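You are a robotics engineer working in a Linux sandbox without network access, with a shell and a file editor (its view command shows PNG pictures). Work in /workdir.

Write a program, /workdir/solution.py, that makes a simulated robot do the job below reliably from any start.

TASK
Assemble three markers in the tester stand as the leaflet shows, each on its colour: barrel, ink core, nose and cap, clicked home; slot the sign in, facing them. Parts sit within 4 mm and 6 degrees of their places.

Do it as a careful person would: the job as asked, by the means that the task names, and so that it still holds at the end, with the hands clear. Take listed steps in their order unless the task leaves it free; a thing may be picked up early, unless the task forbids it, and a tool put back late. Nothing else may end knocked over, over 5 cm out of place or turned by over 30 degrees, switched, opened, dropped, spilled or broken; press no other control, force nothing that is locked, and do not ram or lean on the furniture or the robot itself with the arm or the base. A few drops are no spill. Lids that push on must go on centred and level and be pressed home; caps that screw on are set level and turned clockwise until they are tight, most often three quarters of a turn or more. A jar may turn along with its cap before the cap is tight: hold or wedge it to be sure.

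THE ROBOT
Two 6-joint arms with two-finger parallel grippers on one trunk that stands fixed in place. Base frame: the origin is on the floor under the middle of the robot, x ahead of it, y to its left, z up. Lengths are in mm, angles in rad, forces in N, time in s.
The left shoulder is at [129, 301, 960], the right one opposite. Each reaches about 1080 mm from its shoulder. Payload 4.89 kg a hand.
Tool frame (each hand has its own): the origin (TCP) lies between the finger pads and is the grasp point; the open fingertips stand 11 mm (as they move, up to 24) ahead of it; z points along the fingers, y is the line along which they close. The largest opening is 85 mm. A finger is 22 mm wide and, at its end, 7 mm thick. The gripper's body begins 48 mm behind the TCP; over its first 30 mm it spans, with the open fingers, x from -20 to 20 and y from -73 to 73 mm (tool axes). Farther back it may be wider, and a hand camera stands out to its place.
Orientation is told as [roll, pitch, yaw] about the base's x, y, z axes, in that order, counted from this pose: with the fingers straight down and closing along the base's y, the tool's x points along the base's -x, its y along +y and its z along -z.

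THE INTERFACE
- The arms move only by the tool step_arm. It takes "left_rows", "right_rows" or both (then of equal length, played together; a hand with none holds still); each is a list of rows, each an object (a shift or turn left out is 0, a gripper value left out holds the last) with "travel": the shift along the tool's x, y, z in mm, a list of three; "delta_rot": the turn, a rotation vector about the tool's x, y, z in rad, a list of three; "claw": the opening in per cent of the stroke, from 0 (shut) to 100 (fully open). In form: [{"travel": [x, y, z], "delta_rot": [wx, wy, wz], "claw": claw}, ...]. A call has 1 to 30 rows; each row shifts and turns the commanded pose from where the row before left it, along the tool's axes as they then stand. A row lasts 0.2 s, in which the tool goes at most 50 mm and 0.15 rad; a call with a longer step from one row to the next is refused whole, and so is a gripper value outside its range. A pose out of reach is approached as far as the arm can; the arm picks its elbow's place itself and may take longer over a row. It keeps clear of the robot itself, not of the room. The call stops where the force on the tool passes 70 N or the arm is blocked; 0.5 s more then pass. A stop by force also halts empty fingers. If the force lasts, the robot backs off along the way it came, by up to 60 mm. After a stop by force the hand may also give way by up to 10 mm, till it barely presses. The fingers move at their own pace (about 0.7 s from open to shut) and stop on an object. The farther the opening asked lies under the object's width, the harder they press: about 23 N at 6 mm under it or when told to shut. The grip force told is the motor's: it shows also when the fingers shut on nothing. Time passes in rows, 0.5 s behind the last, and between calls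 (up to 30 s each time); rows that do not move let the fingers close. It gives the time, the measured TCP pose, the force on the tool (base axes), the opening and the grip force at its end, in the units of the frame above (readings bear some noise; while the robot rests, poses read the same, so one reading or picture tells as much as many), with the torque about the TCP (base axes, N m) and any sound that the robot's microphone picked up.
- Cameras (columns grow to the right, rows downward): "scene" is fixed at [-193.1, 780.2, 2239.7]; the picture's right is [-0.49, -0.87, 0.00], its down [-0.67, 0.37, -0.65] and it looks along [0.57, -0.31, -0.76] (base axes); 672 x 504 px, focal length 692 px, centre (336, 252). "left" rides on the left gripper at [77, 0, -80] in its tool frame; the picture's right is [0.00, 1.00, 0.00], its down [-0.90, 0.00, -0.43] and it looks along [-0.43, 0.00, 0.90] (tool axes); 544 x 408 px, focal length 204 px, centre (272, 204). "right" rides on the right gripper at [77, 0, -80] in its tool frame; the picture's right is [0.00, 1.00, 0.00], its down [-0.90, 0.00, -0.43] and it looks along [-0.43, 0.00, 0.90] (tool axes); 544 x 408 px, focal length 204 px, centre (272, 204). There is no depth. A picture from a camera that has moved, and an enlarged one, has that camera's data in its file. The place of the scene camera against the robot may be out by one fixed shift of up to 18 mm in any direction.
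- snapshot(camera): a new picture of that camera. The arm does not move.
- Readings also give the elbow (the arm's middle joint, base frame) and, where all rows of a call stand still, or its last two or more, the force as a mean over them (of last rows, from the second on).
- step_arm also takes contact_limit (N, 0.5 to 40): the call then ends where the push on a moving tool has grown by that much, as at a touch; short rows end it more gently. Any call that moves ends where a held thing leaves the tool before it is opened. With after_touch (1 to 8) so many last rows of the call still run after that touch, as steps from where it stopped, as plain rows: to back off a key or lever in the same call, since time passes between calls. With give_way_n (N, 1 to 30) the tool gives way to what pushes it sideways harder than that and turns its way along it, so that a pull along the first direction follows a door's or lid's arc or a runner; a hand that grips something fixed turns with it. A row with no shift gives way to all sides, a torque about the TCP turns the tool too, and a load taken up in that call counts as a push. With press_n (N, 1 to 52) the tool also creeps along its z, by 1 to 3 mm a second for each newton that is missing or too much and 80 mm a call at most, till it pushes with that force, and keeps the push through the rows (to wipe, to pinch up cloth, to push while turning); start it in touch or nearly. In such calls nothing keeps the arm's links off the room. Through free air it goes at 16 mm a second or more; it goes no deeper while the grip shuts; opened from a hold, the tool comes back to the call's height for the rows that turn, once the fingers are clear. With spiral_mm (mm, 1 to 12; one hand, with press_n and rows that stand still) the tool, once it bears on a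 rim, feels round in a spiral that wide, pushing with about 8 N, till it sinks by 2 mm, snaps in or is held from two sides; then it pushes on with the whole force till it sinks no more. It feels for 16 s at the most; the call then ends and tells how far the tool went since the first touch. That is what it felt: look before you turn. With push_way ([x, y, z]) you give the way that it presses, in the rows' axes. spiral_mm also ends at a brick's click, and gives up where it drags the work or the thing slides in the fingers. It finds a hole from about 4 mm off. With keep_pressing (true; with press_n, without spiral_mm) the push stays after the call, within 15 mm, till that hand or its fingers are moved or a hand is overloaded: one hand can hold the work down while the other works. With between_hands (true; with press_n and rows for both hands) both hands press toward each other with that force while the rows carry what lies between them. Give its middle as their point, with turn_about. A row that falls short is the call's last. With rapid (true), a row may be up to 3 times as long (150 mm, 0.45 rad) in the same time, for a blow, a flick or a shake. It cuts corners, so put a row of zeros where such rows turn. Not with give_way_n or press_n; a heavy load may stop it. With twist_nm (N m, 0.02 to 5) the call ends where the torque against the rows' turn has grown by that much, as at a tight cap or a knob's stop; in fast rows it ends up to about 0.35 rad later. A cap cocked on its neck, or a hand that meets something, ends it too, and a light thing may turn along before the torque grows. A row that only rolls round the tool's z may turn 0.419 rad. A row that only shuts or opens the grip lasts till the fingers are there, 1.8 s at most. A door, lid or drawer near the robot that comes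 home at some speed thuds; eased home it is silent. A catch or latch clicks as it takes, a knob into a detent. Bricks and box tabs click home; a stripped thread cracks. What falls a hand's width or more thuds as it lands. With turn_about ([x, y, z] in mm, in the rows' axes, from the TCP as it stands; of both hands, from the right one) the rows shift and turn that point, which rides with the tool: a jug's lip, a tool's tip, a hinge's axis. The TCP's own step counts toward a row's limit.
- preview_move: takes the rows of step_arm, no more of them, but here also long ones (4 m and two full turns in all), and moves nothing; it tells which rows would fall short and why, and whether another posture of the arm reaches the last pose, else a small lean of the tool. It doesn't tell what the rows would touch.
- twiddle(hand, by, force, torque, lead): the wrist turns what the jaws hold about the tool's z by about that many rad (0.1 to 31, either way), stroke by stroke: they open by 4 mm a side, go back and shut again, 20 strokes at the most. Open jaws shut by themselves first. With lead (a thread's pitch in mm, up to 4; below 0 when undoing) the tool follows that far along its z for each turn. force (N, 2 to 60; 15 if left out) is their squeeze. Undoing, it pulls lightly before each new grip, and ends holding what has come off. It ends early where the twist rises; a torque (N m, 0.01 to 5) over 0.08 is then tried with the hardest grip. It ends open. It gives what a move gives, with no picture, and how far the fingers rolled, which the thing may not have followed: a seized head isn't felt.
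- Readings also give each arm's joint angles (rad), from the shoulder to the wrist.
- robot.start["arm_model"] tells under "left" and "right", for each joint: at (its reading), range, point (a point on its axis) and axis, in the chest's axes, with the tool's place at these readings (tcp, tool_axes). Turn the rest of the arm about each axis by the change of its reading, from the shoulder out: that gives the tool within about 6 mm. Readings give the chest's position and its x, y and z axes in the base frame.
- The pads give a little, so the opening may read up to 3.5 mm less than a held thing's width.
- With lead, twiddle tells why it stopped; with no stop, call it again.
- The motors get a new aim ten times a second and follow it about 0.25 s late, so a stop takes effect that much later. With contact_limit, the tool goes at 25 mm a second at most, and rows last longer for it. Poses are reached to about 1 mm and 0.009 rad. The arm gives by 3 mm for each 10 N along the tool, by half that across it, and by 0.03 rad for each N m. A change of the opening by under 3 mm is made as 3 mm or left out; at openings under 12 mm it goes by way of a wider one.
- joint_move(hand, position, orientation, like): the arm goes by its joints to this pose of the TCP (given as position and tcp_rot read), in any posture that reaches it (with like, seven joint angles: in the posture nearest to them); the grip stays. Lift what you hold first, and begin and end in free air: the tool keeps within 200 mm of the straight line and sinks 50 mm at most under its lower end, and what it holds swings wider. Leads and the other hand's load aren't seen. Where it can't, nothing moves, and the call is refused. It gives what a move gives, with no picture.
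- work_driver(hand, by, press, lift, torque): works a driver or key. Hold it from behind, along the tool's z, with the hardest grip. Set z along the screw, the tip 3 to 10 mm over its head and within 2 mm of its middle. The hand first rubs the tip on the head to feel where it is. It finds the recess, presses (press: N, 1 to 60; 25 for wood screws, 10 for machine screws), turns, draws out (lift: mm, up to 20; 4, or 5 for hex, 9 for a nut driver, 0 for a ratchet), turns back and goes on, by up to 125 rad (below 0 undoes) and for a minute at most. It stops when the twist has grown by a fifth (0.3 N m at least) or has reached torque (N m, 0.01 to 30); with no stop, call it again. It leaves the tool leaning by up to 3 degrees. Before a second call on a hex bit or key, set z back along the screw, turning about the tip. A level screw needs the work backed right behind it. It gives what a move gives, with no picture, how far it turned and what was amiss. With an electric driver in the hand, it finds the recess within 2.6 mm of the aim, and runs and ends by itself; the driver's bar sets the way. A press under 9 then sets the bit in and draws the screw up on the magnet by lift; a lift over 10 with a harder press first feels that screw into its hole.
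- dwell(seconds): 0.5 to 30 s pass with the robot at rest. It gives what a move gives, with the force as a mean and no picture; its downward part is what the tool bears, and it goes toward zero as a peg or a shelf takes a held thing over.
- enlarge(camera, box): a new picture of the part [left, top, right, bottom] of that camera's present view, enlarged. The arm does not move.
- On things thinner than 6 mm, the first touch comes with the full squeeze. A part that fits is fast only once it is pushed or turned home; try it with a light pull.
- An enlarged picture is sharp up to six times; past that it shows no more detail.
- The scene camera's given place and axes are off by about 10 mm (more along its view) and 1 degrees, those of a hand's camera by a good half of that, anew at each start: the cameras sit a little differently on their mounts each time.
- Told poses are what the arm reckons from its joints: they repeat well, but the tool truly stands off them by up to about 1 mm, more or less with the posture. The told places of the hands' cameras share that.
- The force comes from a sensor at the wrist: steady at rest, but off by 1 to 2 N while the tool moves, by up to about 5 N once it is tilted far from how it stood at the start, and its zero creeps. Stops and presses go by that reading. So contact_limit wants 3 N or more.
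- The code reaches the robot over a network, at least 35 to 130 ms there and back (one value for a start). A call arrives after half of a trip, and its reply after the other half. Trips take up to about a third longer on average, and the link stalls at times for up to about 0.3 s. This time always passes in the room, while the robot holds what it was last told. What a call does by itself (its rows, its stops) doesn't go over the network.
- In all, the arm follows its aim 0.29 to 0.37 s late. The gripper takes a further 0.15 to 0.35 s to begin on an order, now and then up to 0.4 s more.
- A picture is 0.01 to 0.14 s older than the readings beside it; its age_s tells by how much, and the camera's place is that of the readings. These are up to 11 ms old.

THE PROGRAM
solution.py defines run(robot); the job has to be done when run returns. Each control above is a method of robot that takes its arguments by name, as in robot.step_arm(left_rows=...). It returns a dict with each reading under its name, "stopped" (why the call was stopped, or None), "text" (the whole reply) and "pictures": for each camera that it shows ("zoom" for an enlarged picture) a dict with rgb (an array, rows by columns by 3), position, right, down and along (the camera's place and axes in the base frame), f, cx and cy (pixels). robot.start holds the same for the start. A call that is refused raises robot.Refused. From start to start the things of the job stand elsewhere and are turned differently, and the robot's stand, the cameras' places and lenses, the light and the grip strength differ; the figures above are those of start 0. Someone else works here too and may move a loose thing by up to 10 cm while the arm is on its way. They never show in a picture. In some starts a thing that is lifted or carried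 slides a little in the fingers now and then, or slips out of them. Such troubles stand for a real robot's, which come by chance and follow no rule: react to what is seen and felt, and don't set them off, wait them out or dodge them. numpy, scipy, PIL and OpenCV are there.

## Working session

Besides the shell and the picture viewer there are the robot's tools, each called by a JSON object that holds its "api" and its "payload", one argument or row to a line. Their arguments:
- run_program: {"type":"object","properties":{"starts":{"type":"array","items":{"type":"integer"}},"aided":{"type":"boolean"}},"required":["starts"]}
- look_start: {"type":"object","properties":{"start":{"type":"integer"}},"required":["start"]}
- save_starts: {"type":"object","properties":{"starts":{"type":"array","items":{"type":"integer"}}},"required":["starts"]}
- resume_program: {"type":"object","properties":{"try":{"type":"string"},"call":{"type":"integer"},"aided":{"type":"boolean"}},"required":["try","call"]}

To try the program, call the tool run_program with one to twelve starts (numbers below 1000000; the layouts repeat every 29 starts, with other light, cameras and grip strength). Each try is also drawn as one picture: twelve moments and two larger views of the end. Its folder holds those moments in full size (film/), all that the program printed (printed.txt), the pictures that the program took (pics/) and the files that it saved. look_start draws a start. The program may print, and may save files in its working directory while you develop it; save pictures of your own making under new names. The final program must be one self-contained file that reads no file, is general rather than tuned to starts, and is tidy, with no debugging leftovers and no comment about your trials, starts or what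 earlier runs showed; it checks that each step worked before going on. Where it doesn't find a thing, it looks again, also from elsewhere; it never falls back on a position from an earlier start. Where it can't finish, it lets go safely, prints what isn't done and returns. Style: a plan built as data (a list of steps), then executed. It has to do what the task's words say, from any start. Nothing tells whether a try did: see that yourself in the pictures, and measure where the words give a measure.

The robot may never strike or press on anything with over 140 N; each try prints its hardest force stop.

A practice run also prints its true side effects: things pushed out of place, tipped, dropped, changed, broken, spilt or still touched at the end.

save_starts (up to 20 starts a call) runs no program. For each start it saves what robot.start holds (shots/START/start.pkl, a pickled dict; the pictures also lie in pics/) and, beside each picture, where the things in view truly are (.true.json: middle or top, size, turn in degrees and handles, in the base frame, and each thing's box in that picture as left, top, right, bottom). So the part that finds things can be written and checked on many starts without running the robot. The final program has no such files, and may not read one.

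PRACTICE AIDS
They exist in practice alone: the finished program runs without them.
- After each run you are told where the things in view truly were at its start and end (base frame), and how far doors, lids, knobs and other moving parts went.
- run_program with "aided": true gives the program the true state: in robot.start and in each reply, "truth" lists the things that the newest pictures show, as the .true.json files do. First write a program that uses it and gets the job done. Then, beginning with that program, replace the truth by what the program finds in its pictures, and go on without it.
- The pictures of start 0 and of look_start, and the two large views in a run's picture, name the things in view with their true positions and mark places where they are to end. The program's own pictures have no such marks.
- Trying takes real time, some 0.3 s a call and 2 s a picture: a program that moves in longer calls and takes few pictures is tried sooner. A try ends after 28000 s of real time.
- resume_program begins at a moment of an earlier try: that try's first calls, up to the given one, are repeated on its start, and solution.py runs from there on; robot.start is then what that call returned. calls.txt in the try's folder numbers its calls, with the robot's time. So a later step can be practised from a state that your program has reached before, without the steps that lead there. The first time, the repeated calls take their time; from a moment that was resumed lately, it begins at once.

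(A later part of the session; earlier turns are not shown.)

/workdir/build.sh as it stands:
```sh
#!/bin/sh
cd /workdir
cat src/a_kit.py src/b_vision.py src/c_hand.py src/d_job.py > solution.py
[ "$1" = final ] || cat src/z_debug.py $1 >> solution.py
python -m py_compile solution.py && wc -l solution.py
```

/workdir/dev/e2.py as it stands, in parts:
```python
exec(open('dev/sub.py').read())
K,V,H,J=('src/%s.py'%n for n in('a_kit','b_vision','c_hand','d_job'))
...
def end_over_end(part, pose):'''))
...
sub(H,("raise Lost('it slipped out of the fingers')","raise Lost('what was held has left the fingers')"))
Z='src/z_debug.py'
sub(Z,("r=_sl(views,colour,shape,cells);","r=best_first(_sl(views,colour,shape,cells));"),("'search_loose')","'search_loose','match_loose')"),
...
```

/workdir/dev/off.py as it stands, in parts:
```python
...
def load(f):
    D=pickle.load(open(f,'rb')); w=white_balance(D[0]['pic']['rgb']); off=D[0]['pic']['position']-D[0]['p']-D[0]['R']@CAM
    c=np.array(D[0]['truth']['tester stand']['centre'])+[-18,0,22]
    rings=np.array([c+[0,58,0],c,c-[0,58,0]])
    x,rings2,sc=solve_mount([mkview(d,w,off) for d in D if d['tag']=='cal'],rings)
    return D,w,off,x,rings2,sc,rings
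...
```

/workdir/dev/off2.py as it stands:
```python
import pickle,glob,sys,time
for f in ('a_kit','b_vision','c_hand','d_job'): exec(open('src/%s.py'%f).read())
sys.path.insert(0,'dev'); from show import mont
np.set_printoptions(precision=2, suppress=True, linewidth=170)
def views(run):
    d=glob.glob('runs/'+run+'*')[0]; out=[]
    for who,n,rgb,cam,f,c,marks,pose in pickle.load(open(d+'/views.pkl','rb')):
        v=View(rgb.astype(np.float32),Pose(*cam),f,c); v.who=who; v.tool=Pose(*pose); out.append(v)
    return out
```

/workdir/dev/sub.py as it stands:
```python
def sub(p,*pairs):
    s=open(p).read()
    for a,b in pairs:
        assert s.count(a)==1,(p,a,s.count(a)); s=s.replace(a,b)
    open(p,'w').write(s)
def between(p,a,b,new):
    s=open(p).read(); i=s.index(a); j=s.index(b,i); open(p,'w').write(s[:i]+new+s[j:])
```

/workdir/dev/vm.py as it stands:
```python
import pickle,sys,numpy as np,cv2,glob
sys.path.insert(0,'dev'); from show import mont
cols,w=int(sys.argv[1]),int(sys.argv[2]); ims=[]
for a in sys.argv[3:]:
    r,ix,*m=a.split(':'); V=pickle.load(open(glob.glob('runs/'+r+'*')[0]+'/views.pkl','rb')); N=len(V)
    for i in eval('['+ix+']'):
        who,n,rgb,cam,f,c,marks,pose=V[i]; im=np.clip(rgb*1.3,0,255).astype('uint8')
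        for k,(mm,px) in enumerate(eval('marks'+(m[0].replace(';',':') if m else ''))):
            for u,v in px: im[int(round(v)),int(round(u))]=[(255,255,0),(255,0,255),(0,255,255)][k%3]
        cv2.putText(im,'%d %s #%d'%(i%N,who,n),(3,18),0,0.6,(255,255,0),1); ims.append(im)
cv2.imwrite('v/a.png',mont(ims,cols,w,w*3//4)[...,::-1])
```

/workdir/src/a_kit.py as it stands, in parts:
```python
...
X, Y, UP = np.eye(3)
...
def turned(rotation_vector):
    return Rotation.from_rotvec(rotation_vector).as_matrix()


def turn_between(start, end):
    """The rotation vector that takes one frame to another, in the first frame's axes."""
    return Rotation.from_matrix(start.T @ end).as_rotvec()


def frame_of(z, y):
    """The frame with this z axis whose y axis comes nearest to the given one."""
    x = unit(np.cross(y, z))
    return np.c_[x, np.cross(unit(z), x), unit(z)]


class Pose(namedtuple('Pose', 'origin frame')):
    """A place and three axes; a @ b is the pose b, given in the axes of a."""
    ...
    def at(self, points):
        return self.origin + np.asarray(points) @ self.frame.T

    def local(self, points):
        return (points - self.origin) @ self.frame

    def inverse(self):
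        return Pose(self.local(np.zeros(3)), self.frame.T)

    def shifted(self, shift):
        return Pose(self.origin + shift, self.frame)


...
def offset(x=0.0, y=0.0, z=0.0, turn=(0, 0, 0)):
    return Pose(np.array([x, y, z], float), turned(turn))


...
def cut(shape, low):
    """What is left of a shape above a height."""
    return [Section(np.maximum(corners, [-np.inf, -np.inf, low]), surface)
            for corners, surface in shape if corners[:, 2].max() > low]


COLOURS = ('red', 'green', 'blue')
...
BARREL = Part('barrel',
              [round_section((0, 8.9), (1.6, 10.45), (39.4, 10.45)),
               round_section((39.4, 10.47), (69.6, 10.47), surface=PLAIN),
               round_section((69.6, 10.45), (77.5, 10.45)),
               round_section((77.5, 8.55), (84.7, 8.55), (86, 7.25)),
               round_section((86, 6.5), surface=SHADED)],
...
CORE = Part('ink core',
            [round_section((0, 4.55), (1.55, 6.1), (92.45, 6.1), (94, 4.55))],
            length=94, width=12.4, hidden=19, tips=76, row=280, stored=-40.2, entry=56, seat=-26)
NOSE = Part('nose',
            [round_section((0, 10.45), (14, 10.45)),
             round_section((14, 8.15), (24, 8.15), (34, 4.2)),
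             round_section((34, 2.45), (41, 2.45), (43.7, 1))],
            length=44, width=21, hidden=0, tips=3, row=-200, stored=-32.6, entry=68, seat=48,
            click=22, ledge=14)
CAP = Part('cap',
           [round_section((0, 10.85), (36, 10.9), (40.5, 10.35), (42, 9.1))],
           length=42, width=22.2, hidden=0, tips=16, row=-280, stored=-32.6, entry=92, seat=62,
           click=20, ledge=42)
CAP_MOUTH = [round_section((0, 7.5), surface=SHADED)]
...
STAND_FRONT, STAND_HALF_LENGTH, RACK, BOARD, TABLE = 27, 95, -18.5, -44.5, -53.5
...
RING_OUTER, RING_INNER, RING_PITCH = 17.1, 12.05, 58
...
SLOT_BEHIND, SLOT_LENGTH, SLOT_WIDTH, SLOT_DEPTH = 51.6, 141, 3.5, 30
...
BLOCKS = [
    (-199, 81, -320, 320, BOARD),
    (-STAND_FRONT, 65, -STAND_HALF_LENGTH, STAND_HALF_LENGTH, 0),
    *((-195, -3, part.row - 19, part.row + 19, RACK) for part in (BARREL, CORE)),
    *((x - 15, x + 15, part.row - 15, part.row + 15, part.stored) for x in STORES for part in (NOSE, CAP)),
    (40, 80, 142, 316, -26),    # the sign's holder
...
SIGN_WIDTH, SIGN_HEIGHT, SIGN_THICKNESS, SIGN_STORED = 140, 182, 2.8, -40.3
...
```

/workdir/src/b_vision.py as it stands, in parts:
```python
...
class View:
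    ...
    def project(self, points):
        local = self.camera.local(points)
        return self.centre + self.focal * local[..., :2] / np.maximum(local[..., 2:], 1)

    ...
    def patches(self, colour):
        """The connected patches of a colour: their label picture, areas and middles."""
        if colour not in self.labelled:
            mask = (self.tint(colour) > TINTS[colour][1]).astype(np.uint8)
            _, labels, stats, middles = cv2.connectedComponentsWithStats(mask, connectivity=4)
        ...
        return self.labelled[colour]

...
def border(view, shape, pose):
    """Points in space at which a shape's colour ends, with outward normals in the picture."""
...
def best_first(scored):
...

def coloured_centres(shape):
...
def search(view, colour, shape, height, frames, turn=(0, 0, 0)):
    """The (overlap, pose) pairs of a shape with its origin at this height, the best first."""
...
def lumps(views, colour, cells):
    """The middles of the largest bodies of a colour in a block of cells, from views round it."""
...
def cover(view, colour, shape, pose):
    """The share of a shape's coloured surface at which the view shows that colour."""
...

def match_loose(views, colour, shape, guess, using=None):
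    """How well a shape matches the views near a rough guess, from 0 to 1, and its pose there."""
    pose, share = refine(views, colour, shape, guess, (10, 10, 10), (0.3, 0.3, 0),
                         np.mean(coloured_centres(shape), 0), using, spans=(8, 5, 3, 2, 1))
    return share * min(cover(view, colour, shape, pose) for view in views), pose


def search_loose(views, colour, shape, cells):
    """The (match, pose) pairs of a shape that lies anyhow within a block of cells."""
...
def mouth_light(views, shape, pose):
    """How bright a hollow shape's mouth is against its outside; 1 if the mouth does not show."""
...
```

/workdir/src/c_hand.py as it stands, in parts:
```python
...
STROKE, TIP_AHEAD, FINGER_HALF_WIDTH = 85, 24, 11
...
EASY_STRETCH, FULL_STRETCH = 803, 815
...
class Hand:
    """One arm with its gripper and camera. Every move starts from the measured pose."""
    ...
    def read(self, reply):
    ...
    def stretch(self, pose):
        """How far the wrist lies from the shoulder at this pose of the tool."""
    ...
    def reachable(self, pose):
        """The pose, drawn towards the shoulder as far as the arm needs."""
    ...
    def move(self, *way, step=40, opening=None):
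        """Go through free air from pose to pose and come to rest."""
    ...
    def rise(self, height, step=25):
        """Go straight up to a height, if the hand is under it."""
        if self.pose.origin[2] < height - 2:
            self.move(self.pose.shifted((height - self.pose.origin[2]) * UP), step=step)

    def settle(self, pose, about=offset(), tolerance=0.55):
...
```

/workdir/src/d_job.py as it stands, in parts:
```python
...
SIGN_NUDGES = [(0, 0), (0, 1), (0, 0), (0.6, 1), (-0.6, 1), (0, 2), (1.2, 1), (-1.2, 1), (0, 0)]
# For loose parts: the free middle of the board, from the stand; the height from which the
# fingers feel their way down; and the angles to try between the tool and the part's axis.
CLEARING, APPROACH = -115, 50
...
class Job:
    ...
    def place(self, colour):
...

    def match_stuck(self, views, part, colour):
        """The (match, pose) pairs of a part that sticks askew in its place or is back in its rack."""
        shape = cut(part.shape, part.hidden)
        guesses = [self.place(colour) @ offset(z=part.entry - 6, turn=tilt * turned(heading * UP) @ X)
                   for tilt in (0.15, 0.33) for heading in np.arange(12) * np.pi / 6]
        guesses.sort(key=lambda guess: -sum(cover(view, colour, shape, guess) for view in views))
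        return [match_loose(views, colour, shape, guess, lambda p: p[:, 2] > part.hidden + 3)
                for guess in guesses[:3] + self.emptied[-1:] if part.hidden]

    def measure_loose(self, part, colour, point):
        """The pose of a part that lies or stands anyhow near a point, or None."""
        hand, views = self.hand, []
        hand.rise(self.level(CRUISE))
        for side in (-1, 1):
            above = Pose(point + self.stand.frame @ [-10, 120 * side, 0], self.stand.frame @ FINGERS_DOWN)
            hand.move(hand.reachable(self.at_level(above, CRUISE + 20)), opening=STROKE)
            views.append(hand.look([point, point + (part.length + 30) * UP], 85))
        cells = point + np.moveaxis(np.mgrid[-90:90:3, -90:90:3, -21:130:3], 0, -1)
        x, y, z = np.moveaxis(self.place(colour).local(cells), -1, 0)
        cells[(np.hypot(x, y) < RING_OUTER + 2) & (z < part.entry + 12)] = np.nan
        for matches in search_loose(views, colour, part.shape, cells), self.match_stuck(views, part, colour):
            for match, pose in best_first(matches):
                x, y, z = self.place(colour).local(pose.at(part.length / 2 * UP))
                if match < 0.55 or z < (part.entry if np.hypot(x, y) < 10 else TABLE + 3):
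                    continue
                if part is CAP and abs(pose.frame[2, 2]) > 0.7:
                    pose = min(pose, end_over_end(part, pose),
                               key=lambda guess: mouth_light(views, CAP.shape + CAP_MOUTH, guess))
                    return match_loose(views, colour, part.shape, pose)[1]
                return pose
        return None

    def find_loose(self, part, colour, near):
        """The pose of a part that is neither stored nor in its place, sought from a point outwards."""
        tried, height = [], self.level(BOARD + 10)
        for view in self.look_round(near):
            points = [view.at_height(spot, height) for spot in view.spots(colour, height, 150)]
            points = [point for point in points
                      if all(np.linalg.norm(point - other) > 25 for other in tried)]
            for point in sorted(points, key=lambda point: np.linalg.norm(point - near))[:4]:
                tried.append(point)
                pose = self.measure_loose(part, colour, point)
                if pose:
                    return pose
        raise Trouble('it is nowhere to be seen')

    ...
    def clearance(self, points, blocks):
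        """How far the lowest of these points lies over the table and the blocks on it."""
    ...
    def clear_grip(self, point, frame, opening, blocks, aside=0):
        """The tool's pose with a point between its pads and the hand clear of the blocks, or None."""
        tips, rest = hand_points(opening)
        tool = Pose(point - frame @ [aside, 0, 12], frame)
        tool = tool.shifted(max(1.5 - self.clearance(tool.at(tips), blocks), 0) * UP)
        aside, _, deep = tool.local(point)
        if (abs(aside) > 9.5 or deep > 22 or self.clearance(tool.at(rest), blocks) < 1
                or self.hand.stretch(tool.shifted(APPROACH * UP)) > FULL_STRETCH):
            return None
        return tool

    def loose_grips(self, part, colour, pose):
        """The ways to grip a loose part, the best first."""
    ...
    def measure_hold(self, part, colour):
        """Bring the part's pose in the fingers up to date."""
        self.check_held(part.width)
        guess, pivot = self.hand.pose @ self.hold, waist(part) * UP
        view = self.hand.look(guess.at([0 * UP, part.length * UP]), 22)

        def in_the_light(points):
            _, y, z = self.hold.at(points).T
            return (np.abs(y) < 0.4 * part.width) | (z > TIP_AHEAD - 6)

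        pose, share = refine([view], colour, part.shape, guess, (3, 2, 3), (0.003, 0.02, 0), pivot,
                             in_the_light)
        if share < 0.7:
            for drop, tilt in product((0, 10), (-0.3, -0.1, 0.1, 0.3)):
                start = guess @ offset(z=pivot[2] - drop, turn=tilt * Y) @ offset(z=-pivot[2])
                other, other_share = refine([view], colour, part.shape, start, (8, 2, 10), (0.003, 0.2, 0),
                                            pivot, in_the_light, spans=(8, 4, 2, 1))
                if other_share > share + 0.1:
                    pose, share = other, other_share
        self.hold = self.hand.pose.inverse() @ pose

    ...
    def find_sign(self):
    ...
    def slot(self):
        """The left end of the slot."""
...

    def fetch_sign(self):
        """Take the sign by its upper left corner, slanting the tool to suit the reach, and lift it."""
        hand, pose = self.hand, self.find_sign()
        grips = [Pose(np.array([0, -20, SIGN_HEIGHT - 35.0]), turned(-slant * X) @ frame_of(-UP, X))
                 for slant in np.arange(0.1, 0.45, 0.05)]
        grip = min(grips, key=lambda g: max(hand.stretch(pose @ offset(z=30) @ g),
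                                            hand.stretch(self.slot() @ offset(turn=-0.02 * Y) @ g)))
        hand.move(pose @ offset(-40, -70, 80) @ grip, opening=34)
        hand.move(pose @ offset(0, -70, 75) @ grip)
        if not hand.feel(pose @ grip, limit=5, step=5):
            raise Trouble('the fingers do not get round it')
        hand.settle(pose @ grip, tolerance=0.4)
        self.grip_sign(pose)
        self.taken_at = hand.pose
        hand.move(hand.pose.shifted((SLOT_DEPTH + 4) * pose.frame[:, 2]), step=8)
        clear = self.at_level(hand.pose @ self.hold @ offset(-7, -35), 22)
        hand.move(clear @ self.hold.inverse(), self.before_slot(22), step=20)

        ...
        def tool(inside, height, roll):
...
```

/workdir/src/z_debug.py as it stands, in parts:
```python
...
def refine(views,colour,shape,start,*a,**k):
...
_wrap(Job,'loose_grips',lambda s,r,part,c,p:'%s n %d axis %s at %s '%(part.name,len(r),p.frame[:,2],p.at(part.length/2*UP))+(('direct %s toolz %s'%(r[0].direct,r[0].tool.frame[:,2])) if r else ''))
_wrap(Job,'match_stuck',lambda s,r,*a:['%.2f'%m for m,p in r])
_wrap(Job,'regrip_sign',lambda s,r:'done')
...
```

View /workdir/v/a.png

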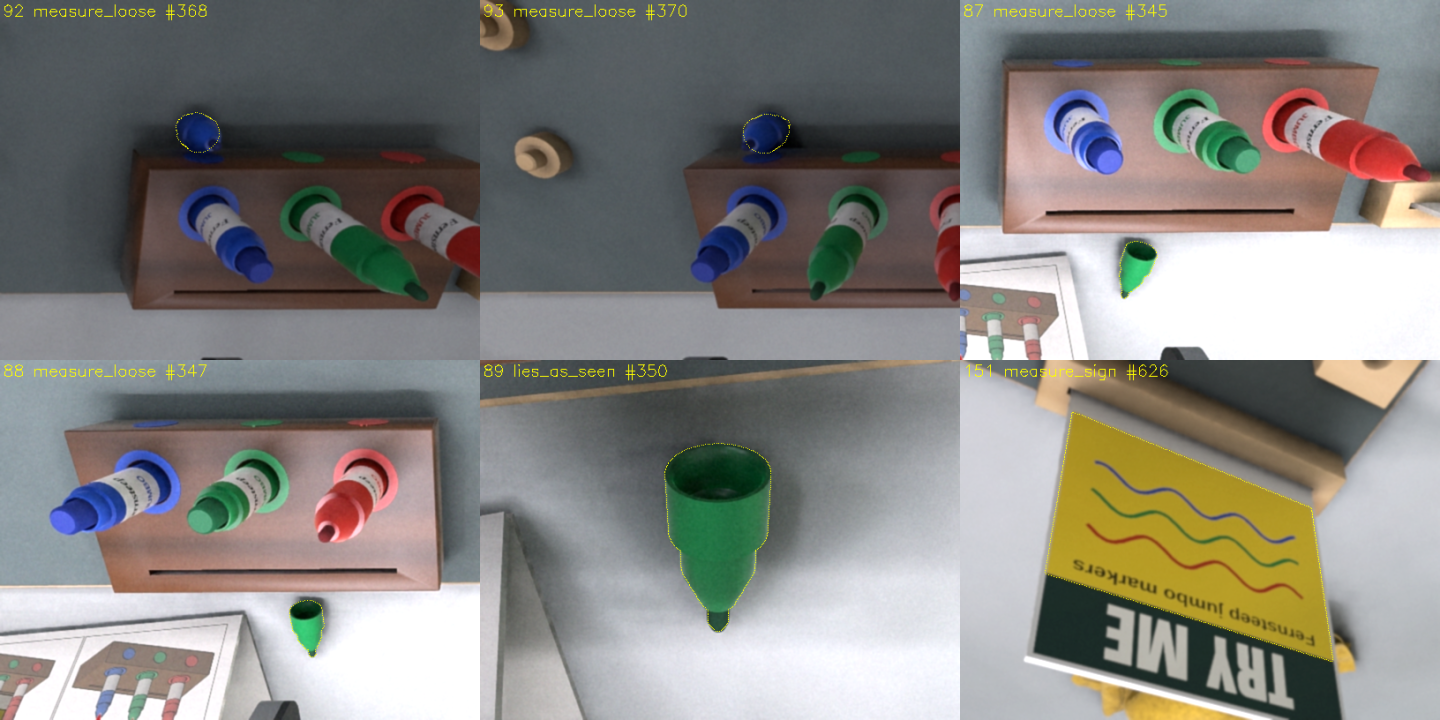

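```bash
cd /workdir; cat > dev/t5.py <<'E'
exec(open('dev/off2.py').read())
import json
L=set()
for f in glob.glob('shots/*/pics/*scene*.true.json'):
    d=json.load(open(f)); T=d if isinstance(d,list) else d.get('things',d)
    for t in T:
        if t['name']=='tester sign': L.add((t['centre'][0]-896,t['centre'][1]-527))
print(sorted(L))
h=Hand.__new__(Hand); h.shoulder=np.array([60,420,960.])
for dx,dy in sorted(L):
    st=Pose(np.array([844.2+dx,300+dy,793.3]),np.eye(3)); slot=st@offset(SLOT_BEHIND,SLOT_LENGTH/2)
    for tilt in (0.07,0):
        pose=st@offset(58,297.3,-40.5,turn=-tilt*Y)
        for slant in (0.1,0.2,0.3,0.4,0.5) if dx==max(L)[0] else ():
            g=Pose(np.array([0,-20,147.]),turned(-slant*X)@frame_of(-UP,X))
            print(dx,dy,tilt,slant,[round(h.stretch(p@g)) for p in (pose@offset(-40,-70,80),pose@offset(0,-70,75),pose@offset(0,-50,62),pose,pose@offset(z=34),slot@offset(-9,-3,22,turn=-0.04*Y),slot@offset(z=2,turn=(-0.05,-0.02,0)),slot@offset(z=-30,turn=-0.02*Y))])
E
python dev/t5.py
```

```text
[(0.0, -50.0), (0.0, 0.0), (0.0, 50.0), (50.0, -50.0), (50.0, 0.0)]
50.0 -50.0 0.07 0.1 [754, 792, 791, 785, 791, 793, 802, 796]
50.0 -50.0 0.07 0.2 [756, 794, 793, 789, 795, 790, 800, 793]
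50.0 -50.0 0.07 0.3 [759, 796, 796, 793, 799, 788, 797, 791]
50.0 -50.0 0.07 0.4 [761, 799, 799, 798, 804, 785, 795, 789]
50.0 -50.0 0.07 0.5 [764, 802, 803, 804, 809, 783, 794, 787]
50.0 -50.0 0 0.1 [789, 826, 823, 813, 821, 793, 802, 796]
50.0 -50.0 0 0.2 [791, 827, 825, 817, 825, 790, 800, 793]
50.0 -50.0 0 0.3 [793, 829, 828, 821, 829, 788, 797, 791]
50.0 -50.0 0 0.4 [795, 831, 831, 825, 833, 785, 795, 789]
50.0 -50.0 0 0.5 [797, 833, 834, 830, 838, 783, 794, 787]
50.0 0.0 0.07 0.1 [760, 797, 797, 794, 800, 790, 800, 792]
50.0 0.0 0.07 0.2 [763, 800, 801, 799, 805, 788, 799, 791]
50.0 0.0 0.07 0.3 [767, 804, 805, 805, 811, 787, 798, 790]
50.0 0.0 0.07 0.4 [771, 808, 810, 811, 817, 786, 797, 789]
50.0 0.0 0.07 0.5 [776, 812, 815, 818, 824, 785, 797, 789]
50.0 0.0 0 0.1 [794, 830, 829, 821, 830, 790, 800, 792]
50.0 0.0 0 0.2 [797, 834, 833, 827, 835, 788, 799, 791]
50.0 0.0 0 0.3 [801, 837, 837, 832, 840, 787, 798, 790]
50.0 0.0 0 0.4 [804, 840, 841, 838, 846, 786, 797, 789]
50.0 0.0 0 0.5 [808, 844, 845, 844, 852, 785, 797, 789]
```

```bash
cd /workdir; cat > dev/t6.py <<'E'
exec(open('dev/off2.py').read())
def draw(v,shape,p,c=(255,255,0),im=None):
    im=np.clip(v.rgb*2,0,255).astype('uint8') if im is None else im
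    for u,w in v.project(border(v,shape,p)[0]): im[int(round(w)),int(round(u))]=c
    return im
def crop(im,v,pt,r=60):
    u,w=np.clip(v.project(pt),r,[544-r,408-r]).astype(int); return cv2.resize(im[w-r:w+r,u-r:u+r],(360,360),interpolation=cv2.INTER_CUBIC)
V=views('021_start12'); vs=[V[92],V[93]]; point=np.array([811,192,759.])
p=offset(806,192,749)
m,q=match_loose(vs,'blue',NOSE.shape,p); print(m,q.origin,q.frame[:,2],[cover(v,'blue',NOSE.shape,q) for v in vs])
cells = point + np.moveaxis(np.mgrid[-90:90:3, -90:90:3, -21:130:3], 0, -1)
x,y,z=np.moveaxis(cells-[844.2,192,793.2],-1,0); cells[(np.hypot(x, y) < RING_OUTER + 2) & (z < 80)] = np.nan
print(lumps(vs,'blue',cells))
for m,r in best_first(search_loose(vs,'blue',NOSE.shape,cells))[:14]: print('%.2f'%m,r.origin,r.frame[:,2])
ims=[crop(draw(v,NOSE.shape,q),v,p.at(22*UP)) for v in vs]+[crop(np.dstack([(v.patches('blue')[0]>0)*255]*3).astype('uint8'),v,p.at(22*UP)) for v in vs]
cv2.imwrite('v/a.png',np.hstack(ims)[...,::-1])
E
python dev/t6.py
```

```text
0.42666473967554286 [804.22 190.85 751.61] [0.18 0.04 0.98] [np.float64(0.9655485040797824), np.float64(0.9563175199624236)]
[array([808.16, 192.08, 761.06])]
0.57 [805.22 191.31 765.35] [ 0.04  0.03 -1.  ]
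0.57 [805.24 191.31 765.41] [ 0.03  0.03 -1.  ]
0.57 [805.22 191.3  765.34] [ 0.03  0.03 -1.  ]
0.52 [805.93 191.6  767.51] [-0.06  0.02 -1.  ]
0.47 [806.59 191.86 767.94] [-0.1   0.01 -1.  ]
0.43 [804.2  190.84 751.59] [0.18 0.05 0.98]
0.43 [804.25 190.78 751.68] [0.18 0.05 0.98]
0.43 [804.24 190.81 751.65] [0.18 0.04 0.98]
0.41 [807.42 191.93 768.71] [-0.17  0.   -0.99]
0.37 [808.45 191.84 771.82] [-0.25 -0.02 -0.97]
0.35 [808.51 191.93 772.02] [-0.25 -0.03 -0.97]
0.31 [810.19 193.1  774.45] [-0.33 -0.1  -0.94]
```

View /workdir/v/a.png

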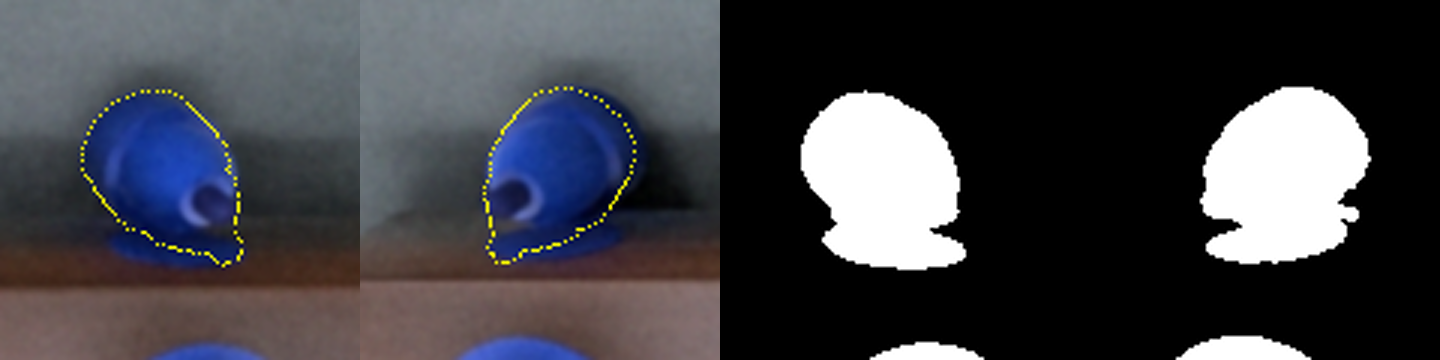

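```bash
cd /workdir; cat > dev/e3.py <<'E'
exec(open('dev/sub.py').read())
K,V,H,J=('src/%s.py'%n for n in('a_kit','b_vision','c_hand','d_job'))
sub(V,('''def match_loose(views, colour, shape, guess, using=None):
    """How well a shape matches the views near a rough guess, from 0 to 1, and its pose there."""
    pose, share = refine(views, colour, shape, guess, (10, 10, 10), (0.3, 0.3, 0),
                         np.mean(coloured_centres(shape), 0), using, spans=(8, 5, 3, 2, 1))
''','''def match_loose(views, colour, shape, guess, using=None, standing=False):
    """How well a shape matches the views near a rough guess, from 0 to 1, and its pose there."""
    shift, turn = ((10, 10, 0), (0, 0, 0)) if standing else ((10, 10, 10), (0.3, 0.3, 0))
    pose, share = refine(views, colour, shape, guess, shift, turn, np.mean(coloured_centres(shape), 0),
                         using, spans=(8, 5, 3, 2, 1))
'''))
between(J,"    def match_stuck","    def measure_loose",'''    def match_obscured(self, views, part, colour):
        """The (match, pose) pairs of a part in the spots where its outline does not show whole.

        It may stand before the dot of its colour, stick askew in its place or be back in its rack.
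        """
        before_dot = self.place(colour) @ offset(-STAND_FRONT - part.width / 2 - 2, 0, BOARD)
        matches = [match_loose(views, colour, part.shape, before_dot, lambda p: p[:, 0] < 0, standing=True)]
        if part.hidden:
            shape = cut(part.shape, part.hidden)
            askew = [self.place(colour) @ offset(z=part.entry - 6, turn=tilt * turned(heading * UP) @ X)
                     for tilt in (0.15, 0.33) for heading in np.arange(12) * np.pi / 6]
            askew.sort(key=lambda guess: -sum(cover(view, colour, shape, guess) for view in views))
            matches += [match_loose(views, colour, shape, guess, lambda p: p[:, 2] > part.hidden + 3)
                        for guess in askew[:3] + self.emptied[-1:]]
        return matches

    def may_rest(self, part, colour, pose):
        """Whether a loose part can be in a pose: neither in the board nor in its own marker."""
        x, y, z = self.place(colour).local(pose.at(part.length / 2 * UP))
        ends = pose.at([0 * UP, part.length * UP])
        return self.clearance(ends, np.array(BLOCKS[:1])) > -5 and (np.hypot(x, y) > 10 or z > part.entry)

''')
between(J,"        for matches in search_loose","    def find_loose",'''        matches = (best_first(search_loose(views, colour, part.shape, cells))
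                   + best_first(self.match_obscured(views, part, colour)))
        pose = next((pose for match, pose in matches if match > 0.55 and self.may_rest(part, colour, pose)), None)
        if pose and part is CAP and abs(pose.frame[2, 2]) > 0.7:
            flipped = end_over_end(part, pose)
            if mouth_light(views, CAP.shape + CAP_MOUTH, flipped) < mouth_light(views, CAP.shape + CAP_MOUTH, pose):
                return match_loose(views, colour, part.shape, flipped)[1]
        return pose

''')
sub(J,("or self.hand.stretch(tool.shifted(APPROACH * UP)) > FULL_STRETCH):","or max(self.hand.stretch(tool.shifted(rise * UP)) for rise in (0, APPROACH)) > FULL_STRETCH):"))
between(J,"    def fetch_sign","        hand.move(pose @ offset(-40, -70, 80)",'''    def grip_for_sign(self, pose):
        """The tool's pose at the sign's upper left corner, slanting and leaning to suit the reach."""
        stretch, corner = self.hand.stretch, offset(0, -20, SIGN_HEIGHT - 35)
        lifted, over_slot = pose @ offset(z=SIGN_LIFT), self.slot() @ offset(turn=-0.02 * Y)
        slant = min((Pose(np.zeros(3), turned(-angle * X) @ frame_of(-UP, X)) for angle in SIGN_SLANTS),
                    key=lambda slant: max(stretch(at @ corner @ slant) for at in (lifted, over_slot)))
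        grips = [corner @ offset(turn=-lean * Y) @ slant for lean in (0, 0.04, 0.08)]
        return next((grip for grip in grips if stretch(lifted @ grip) < FULL_STRETCH - 5), grips[-1])

    def fetch_sign(self):
        """Lift the sign out of its holder and bring it to the stand."""
        hand, pose = self.hand, self.find_sign()
        grip = self.grip_for_sign(pose)
''')
sub(J,("(SLOT_DEPTH + 4) * pose.frame[:, 2]","SIGN_LIFT * pose.frame[:, 2]"),
("# For loose parts: the free","# How far the sign is drawn up out of its holder, and the tool's slants to choose from.\nSIGN_LIFT, SIGN_SLANTS = 34, np.arange(0.1, 0.45, 0.05)\n# For loose parts: the free"))
sub(H,('''        """Go straight up to a height, if the hand is under it."""
        if self.pose.origin[2] < height - 2:
            self.move(self.pose.shifted((height - self.pose.origin[2]) * UP), step=step)
''','''        """Go up to a height, if the hand is under it, as straight as the reach allows."""
        if self.pose.origin[2] < height - 2:
            above = self.pose.shifted((height - self.pose.origin[2]) * UP)
            self.move(above if self.stretch(above) < FULL_STRETCH else self.reachable(above), step=step)
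'''))
sub('src/z_debug.py',("'match_stuck'","'match_obscured'"))
E
python dev/e3.py; cat > dev/t7.py <<'E'
exec(open('dev/off2.py').read())
V=views('021_start12'); vs=[V[92],V[93]]
j=Job.__new__(Job); j.stand=Pose(np.array([844.2,250,793.3]),np.eye(3)); j.places=dict(red=58,green=0,blue=-58); j.emptied=[]; j.fitted={c:[BARREL,CORE] for c in COLOURS}
h=Hand.__new__(Hand); h.shoulder=np.array([60,420,960.]); j.hand=h
for m,p in j.match_obscured(vs,NOSE,'blue'): print('%.2f'%m,p.frame[:,2],p.origin,j.may_rest(NOSE,'blue',p),len(j.loose_grips(NOSE,'blue',p)))
for dy in (-50,0):
  for tilt in (0.07,0):
    j.stand=Pose(np.array([894.2,300+dy,793.3]),np.eye(3)); pose=j.stand@offset(58,297.3,-40.5,turn=-tilt*Y); g=j.grip_for_sign(pose)
    print(g.frame[:,2],[round(h.stretch(p@g)) for p in (pose@offset(-40,-70,80),pose@offset(0,-70,75),pose,pose@offset(z=34))])
E
python dev/t7.py;  grep "refine measure_hold" runs/021_start19/log.txt | cut -c8-120; awk '{n=substr($2,2)+0} n>=305&&n<=366' runs/021_start15/log.txt | grep "TRUTH\|loose_g\|measure_hold r\|lower_in\|grip 0" | cut -c8-150
```

```text
0.94 [-0. -0.  1.] [805.35 191.8  748.8 ] True 2
[ 0.   -0.3  -0.96] [759, 796, 793, 799]
[ 0.08 -0.1  -0.99] [768, 805, 792, 800]
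[ 0.  -0.1 -1. ] [760, 797, 794, 800]
[ 0.08 -0.1  -0.99] [773, 809, 801, 809]
#65     refine measure_hold red d [ 0.44  0.09 -0.02] deg [ 0.01 -0.47  0.  ] share 1.00 at [901.84 308.55 848.38
#102     refine measure_hold green d [-0.76  0.2   1.33] deg [0.09 0.14 0.  ] share 0.98 at [901.08 250.44 849.43
#156     refine measure_hold blue d [-0.42  0.27  1.34] deg [ 0.11 -0.14  0.  ] share 0.99 at [901.28 192.17 849.
#197     refine measure_hold red d [-0.25  0.19  0.61] deg [ 0.06  0.11 -0.  ] share 0.91 at [901.74 308.69 885.0
#236     refine measure_hold green d [-0.48  0.13 -0.  ] deg [0.02 0.12 0.  ] share 0.93 at [901.11 249.33 885.  
#274     refine measure_hold blue d [-0.46  0.26  0.45] deg [ 0.06 -0.    0.  ] share 0.93 at [900.62 191.95 884.
#315     refine measure_hold red d [ 0.06 -0.02  0.31] deg [ 0.06 -0.04  0.  ] share 0.87 at [901.74 307.98 897.2
#370     refine measure_hold green d [-0.15  0.11 -0.65] deg [0.02 0.24 0.  ] share 0.82 at [901.64 249.87 895.59
#392     refine measure_hold blue d [0.21 0.24 0.45] deg [-0.08 -0.2  -0.  ] share 0.85 at [901.37 192.24 896.75]
#468     refine measure_hold red d [ 0.54  0.1  -1.18] deg [ 0.01 -0.73 -0.  ] share 0.88 at [902.04 308.52 918.9
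#511     refine measure_hold green d [-0.09  0.07  1.04] deg [ 0.01 -0.08 -0.  ] share 0.78 at [902.33 250.56 921
#552     refine measure_hold blue d [0.02 0.05 0.99] deg [0.01 0.1  0.  ] share 0.86 at [901.39 191.75 921.29]
#307    loose_grips nose n 8 axis [-0.04  0.97 -0.22] at [782.76 347.   758.06] direct True toolz [ 0.24 -0.73 -0.63]
#311       TRUTH red marker nose [786.0, 347.0, 758.0] 103 48.0
#315    grip 0 w 20.0 f 41.0
#316       TRUTH red marker nose [786.0, 346.0, 782.0] 102 40.0
#317       TRUTH red marker nose [751.0, 300.0, 863.0] 5 -149.0
#318       TRUTH red marker nose [781.0, 355.0, 918.0] 5 -149.0
#319       TRUTH red marker nose [854.0, 356.0, 919.0] 5 -149.0
#320     refine measure_hold red d [ 2.71 -2.5  -0.41] deg [-0.02 -0.03 -0.  ] share 0.62 at [854.36 355.8  897.06]
#320     refine measure_hold red d [ 2.89 -2.48 -1.52] deg [-0.01 11.53  0.  ] share 0.67 at [858.7  355.8  897.48]
#320     refine measure_hold red d [ 5.28 -2.53 -0.66] deg [-0.01  0.75  0.  ] share 0.65 at [858.26 355.76 897.43]
#320     refine measure_hold red d [-0.11 -2.53  0.52] deg [-0.03  8.99  0.  ] share 0.64 at [850.29 355.78 898.03]
#320     refine measure_hold red d [ 2.03 -2.54  0.9 ] deg [-0.03 -0.94 -0.  ] share 0.63 at [850.   355.77 898.28]
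#320     refine measure_hold red d [-20.42  -2.4    8.68] deg [ 0.01  1.24 -0.  ] share 0.21 at [833.46 355.96 890.19]
#320     refine measure_hold red d [ 8.92 -3.26  9.08] deg [ -0.02 -50.19  -0.  ] share 0.43 at [860.91 355.02 897.49]
#320     refine measure_hold red d [-16.18  -1.81   4.12] deg [-0.01 -0.97 -0.  ] share 0.38 at [834.69 356.55 893.13]
#320     refine measure_hold red d [-16.17  -1.86   1.2 ] deg [-0.01 -4.68 -0.  ] share 0.37 at [832.74 356.5  893.85]
#322       TRUTH red marker nose [843.0, 358.0, 886.0] 4 -149.0
#325       TRUTH red marker nose [843.0, 357.0, 872.0] 4 -149.0
#327    lower_in nose False foot 56.1
#328       TRUTH red marker nose [844.0, 357.0, 918.0] 4 -149.0
#329       TRUTH red marker nose [851.0, 359.0, 918.0] 5 -149.0
#330     refine measure_hold red d [0.78 0.09 0.03] deg [-0.01 -0.27 -0.  ] share 0.61 at [852.47 358.77 896.12]
#330     refine measure_hold red d [ 0.22  0.06 -0.22] deg [-0.02 11.18  0.  ] share 0.67 at [855.81 358.75 896.51]
#330     refine measure_hold red d [2.5  0.07 0.08] deg [-0.02  0.32  0.  ] share 0.67 at [855.47 358.75 896.47]
#330     refine measure_hold red d [-2.87  0.13  0.63] deg [-0.02  8.75  0.  ] share 0.61 at [847.6  358.79 897.06]
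#330     refine measure_hold red d [-0.76  0.11  0.43] deg [-0.02 -1.25 -0.  ] share 0.61 at [847.25 358.77 897.3 ]
#330     refine measure_hold red d [-26.37  -0.83   6.74] deg [ -0.01 -10.02   0.  ] share 0.23 at [828.34 357.77 885.33]
#330     refine measure_hold red d [-57.43  -0.47  -1.87] deg [ -0.01 -17.55  -0.  ] share 0.25 at [796.02 358.03 878.61]
#330     refine measure_hold red d [-17.95   0.53   3.13] deg [-0.03 -2.16 -0.  ] share 0.30 at [832.84 359.15 891.07]
#330     refine measure_hold red d [-19.23   0.57  -0.12] deg [-0.02 -5.06 -0.  ] share 0.35 at [829.43 359.17 892.26]
#332       TRUTH red marker nose [843.0, 357.0, 886.0] 5 -149.0
#334       TRUTH red marker nose [843.0, 357.0, 872.0] 5 -149.0
#336    lower_in nose False foot 56.4
#337       TRUTH red marker nose [844.0, 357.0, 917.0] 5 -149.0
#338       TRUTH red marker nose [850.0, 358.0, 919.0] 5 -149.0
#339     refine measure_hold red d [0.33 0.07 0.03] deg [-0.01 -0.39 -0.  ] share 0.60 at [851.42 357.6  897.16]
#339     refine measure_hold red d [-0.61  0.04 -0.03] deg [-0.02 11.48  0.  ] share 0.65 at [854.36 357.56 897.5 ]
#339     refine measure_hold red d [1.66 0.03 0.09] deg [-0.02  0.66  0.  ] share 0.65 at [854.04 357.55 897.45]
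#339     refine measure_hold red d [-3.78  0.08  0.75] deg [-0.02 10.45  0.  ] share 0.59 at [846.11 357.66 898.31]
#339     refine measure_hold red d [-1.64  0.07  0.43] deg [-0.02  0.75 -0.  ] share 0.58 at [845.81 357.65 898.6 ]
#339     refine measure_hold red d [-27.59  -0.97   8.17] deg [ -0.   -10.52   0.  ] share 0.22 at [826.17 356.65 887.36]
#339     refine measure_hold red d [-67.73  -0.83  -1.79] deg [ -0.01 -21.32  -0.  ] share 0.25 at [785.18 356.98 878.63]
#339     refine measure_hold red d [-18.2    0.54   3.58] deg [-0.02 -1.52 -0.  ] share 0.31 at [832.05 358.16 892.56]
#339     refine measure_hold red d [-18.64   0.54  -0.3 ] deg [-0.02 -7.23 -0.  ] share 0.33 at [829.37 358.18 892.92]
#341       TRUTH red marker nose [844.0, 357.0, 885.0] 5 -149.0
#345       TRUTH red marker nose [843.0, 357.0, 872.0] 4 -149.0
#347    lower_in nose False foot 56.3
#348       TRUTH red marker nose [843.0, 357.0, 917.0] 4 -148.0
#349       TRUTH red marker nose [851.0, 358.0, 918.0] 4 -148.0
#350     refine measure_hold red d [ 0.51  0.06 -0.  ] deg [-0.02 -0.46  0.  ] share 0.58 at [852.83 357.99 896.74]
#350     refine measure_hold red d [-1.41  0.05 -0.03] deg [-0.02 13.25  0.  ] share 0.64 at [854.82 357.97 896.88]
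#350     refine measure_hold red d [ 0.84  0.05 -0.05] deg [-0.02  2.49  0.  ] share 0.63 at [854.46 357.97 896.83]
#350     refine measure_hold red d [-3.68  0.11  0.68] deg [-0.02 10.48  0.  ] share 0.59 at [847.43 358.03 897.86]
#350     refine measure_hold red d [5.43 0.03 1.14] deg [ -0.02 -19.59  -0.  ] share 0.61 at [854.01 357.95 896.81]
#350     refine measure_hold red d [-27.61  -1.13   7.96] deg [ 0.  -9.3 -0. ] share 0.19 at [827.41 356.79 886.81]
#350     refine measure_hold red d [-30.65  -0.99   5.32] deg [ -0.03 -16.82  -0.  ] share 0.24 at [822.58 356.92 889.1 ]
#350     refine measure_hold red d [-18.79   0.48   3.67] deg [-0.03 -0.95 -0.  ] share 0.32 at [832.68 358.39 892.38]
#350     refine measure_hold red d [-18.76   0.47  -0.68] deg [-0.03 -7.69 -0.  ] share 0.29 at [830.34 358.38 892.26]
#352       TRUTH red marker nose [842.0, 357.0, 886.0] 4 -148.0
#353       TRUTH red marker nose [842.0, 357.0, 872.0] 4 -148.0
#355    lower_in nose False foot 56.2
#356       TRUTH red marker nose [842.0, 357.0, 917.0] 5 -148.0
#357       TRUTH red marker nose [851.0, 358.0, 918.0] 5 -148.0
#358     refine measure_hold red d [-0.21  0.01 -0.08] deg [-0.02 -0.41 -0.  ] share 0.60 at [852.05 357.85 896.56]
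#358     refine measure_hold red d [-1.79  0.01  0.03] deg [-0.02 12.94  0.  ] share 0.65 at [854.39 357.86 896.72]
#358     refine measure_hold red d [ 0.39 -0.01 -0.07] deg [-0.02  2.24  0.  ] share 0.64 at [853.96 357.84 896.67]
#358     refine measure_hold red d [-4.1   0.01  0.26] deg [-0.03  9.26  0.  ] share 0.58 at [846.91 357.87 897.38]
#358     refine measure_hold red d [ 4.81 -0.02  0.89] deg [ -0.02 -19.59  -0.  ] share 0.62 at [853.27 357.83 896.65]
#358     refine measure_hold red d [-27.14  -1.18   7.77] deg [ 0.   -9.97 -0.  ] share 0.27 at [827.86 356.61 886.67]
#358     refine measure_hold red d [-29.55  -1.18   4.39] deg [ -0.01 -13.92  -0.  ] share 0.23 at [823.7  356.62 888.17]
#358     refine measure_hold red d [-13.57   0.26   5.29] deg [-0.03 -7.14 -0.  ] share 0.30 at [837.98 358.09 893.35]
#358     refine measure_hold red d [-19.19   0.43   0.04] deg [-0.02 -6.78 -0.  ] share 0.32 at [830.09 358.26 892.97]
#360       TRUTH red marker nose [843.0, 358.0, 886.0] 4 -148.0
#361       TRUTH red marker nose [843.0, 358.0, 864.0] 4 -148.0
#361    lower_in nose True foot 49.0
#363       TRUTH red marker nose [844.0, 357.0, 863.0] 0 -148.0
```

```bash
cd /workdir; awk '{n=substr($2,2)+0} n>=319&&n<=358' runs/021_start15/log.txt | grep "look .* measure_hold"; cat > dev/t8.py <<'E'
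exec(open('dev/off2.py').read())
import re
V=views('021_start15'); ix=[i for i,v in enumerate(V) if v.who=='measure_hold']
L=[int(l.split()[3]) for l in open('runs/021_start15/log.txt') if ' look ' in l and 'measure_hold' in l and 319<=int(l.split()[1][1:])<=358]
for i,foot in zip(L,[(854.36,355.8,897.06),(852.47,358.77,896.12),(851.42,357.6,897.16)]):
    v=V[i]; g=Pose(np.array(foot),np.eye(3)); hold=v.tool.inverse()@g
    def lit(points):
        _, y, z = hold.at(points).T
        return (np.abs(y) < 0.4 * 21) | (z > TIP_AHEAD - 6)
    for turn in ((0.003,0.02,0),(0.02,0.02,0),(0.08,0.02,0),(0.08,0.2,0)):
        p,s=refine([v],'red',NOSE.shape,g,(3,2,3),turn,13*UP,lit); print(i,turn,p.origin,p.at(22*UP),np.degrees(turn_between(np.eye(3),p.frame)),'%.2f'%s)
E
python dev/t8.py;  python dev/vm.py 2 544 "021_start15:$(awk '{n=substr($2,2)+0} n>=319&&n<=340' runs/021_start15/log.txt | grep "look .* measure_hold" | awk '{printf "%s,",$4}' | cut -d, -f1,2):[;1]"
```

```text
 521.0 #320    look 77 measure_hold
 532.9 #330    look 79 measure_hold
 543.7 #339    look 81 measure_hold
 557.1 #350    look 83 measure_hold
 566.7 #358    look 85 measure_hold
77 (0.003, 0.02, 0) [854.66 355.86 897.09] [854.57 355.86 919.09] [-0.02 -0.24 -0.  ] 0.65
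77 (0.02, 0.02, 0) [853.74 354.8  896.96] [853.65 355.92 918.93] [-2.91 -0.25 -0.  ] 0.87
77 (0.08, 0.02, 0) [853.92 354.4  896.99] [853.77 355.84 918.95] [-3.75 -0.41 -0.  ] 0.86
77 (0.08, 0.2, 0) [854.78 354.34 897.08] [854.2  355.82 919.03] [-3.85 -1.51 -0.  ] 0.84
79 (0.003, 0.02, 0) [852.67 358.75 896.15] [852.52 358.76 918.15] [-0.01 -0.38 -0.  ] 0.60
79 (0.02, 0.02, 0) [851.51 357.64 896.  ] [851.4  358.82 917.97] [-3.07 -0.29 -0.  ] 0.87
79 (0.08, 0.02, 0) [851.72 357.21 896.03] [851.55 358.73 917.97] [-3.96 -0.44  0.  ] 0.84
79 (0.08, 0.2, 0) [852.74 357.17 896.13] [852.02 358.72 918.07] [-4.03 -1.89 -0.  ] 0.84
81 (0.003, 0.02, 0) [851.66 357.74 897.2 ] [851.51 357.74 919.2 ] [-0.01 -0.38 -0.  ] 0.53
81 (0.02, 0.02, 0) [850.35 356.49 897.01] [850.26 357.86 918.97] [-3.56 -0.23 -0.  ] 0.86
81 (0.08, 0.02, 0) [850.63 355.98 897.05] [850.47 357.75 918.98] [-4.63 -0.43  0.  ] 0.85
81 (0.08, 0.2, 0) [851.66 355.95 897.16] [850.94 357.75 919.08] [-4.7 -1.9 -0. ] 0.82
```

View /workdir/v/a.png

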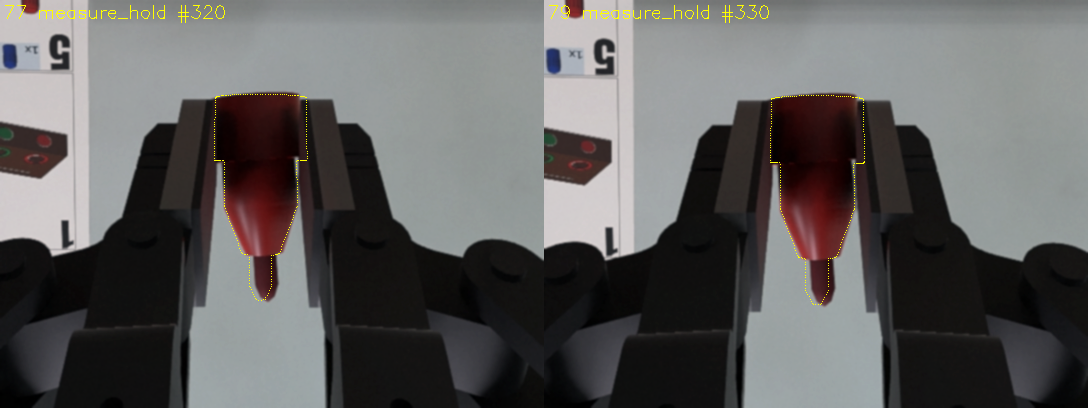

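```bash
cd /workdir; python - <<'E'
exec(open('dev/sub.py').read())
sub('src/d_job.py',("(3, 2, 3), (0.003, 0.02, 0), pivot","(3, 2, 3), (0.02, 0.02, 0), pivot"),("(8, 2, 10), (0.003, 0.2, 0)","(8, 2, 10), (0.04, 0.2, 0)"))
E
./build.sh; cat > dev/end.py <<'E'
import sys,glob,re
# summary of lowest shares and retries per run
for d in sorted(glob.glob('runs/'+sys.argv[1]+'*')):
    L=open(d+'/log.txt').read().splitlines(); m={}
    for l in L:
        r=re.search(r'refine (\w+) .*share (\S+)',l)
        if r: m[r[1]]=min(m.get(r[1],1),float(r[2]))
    sc=[l.split()[-1] for l in L if ' mount ' in l]
    print(d[5:],'sc',sc,' '.join('%s %.2f'%(k.replace('measure_',''),v) for k,v in m.items()),'| fails',[l.split()[1]+':'+l.split()[2] for l in L if re.search(r'(lower_in|lower_sign|close_on|take) .*False',l)],'regrip',sum('regrip_sign' in l for l in L),'push',sum('grip 0' in l for l in L)-13)
E
```

```text
1469 solution.py
```

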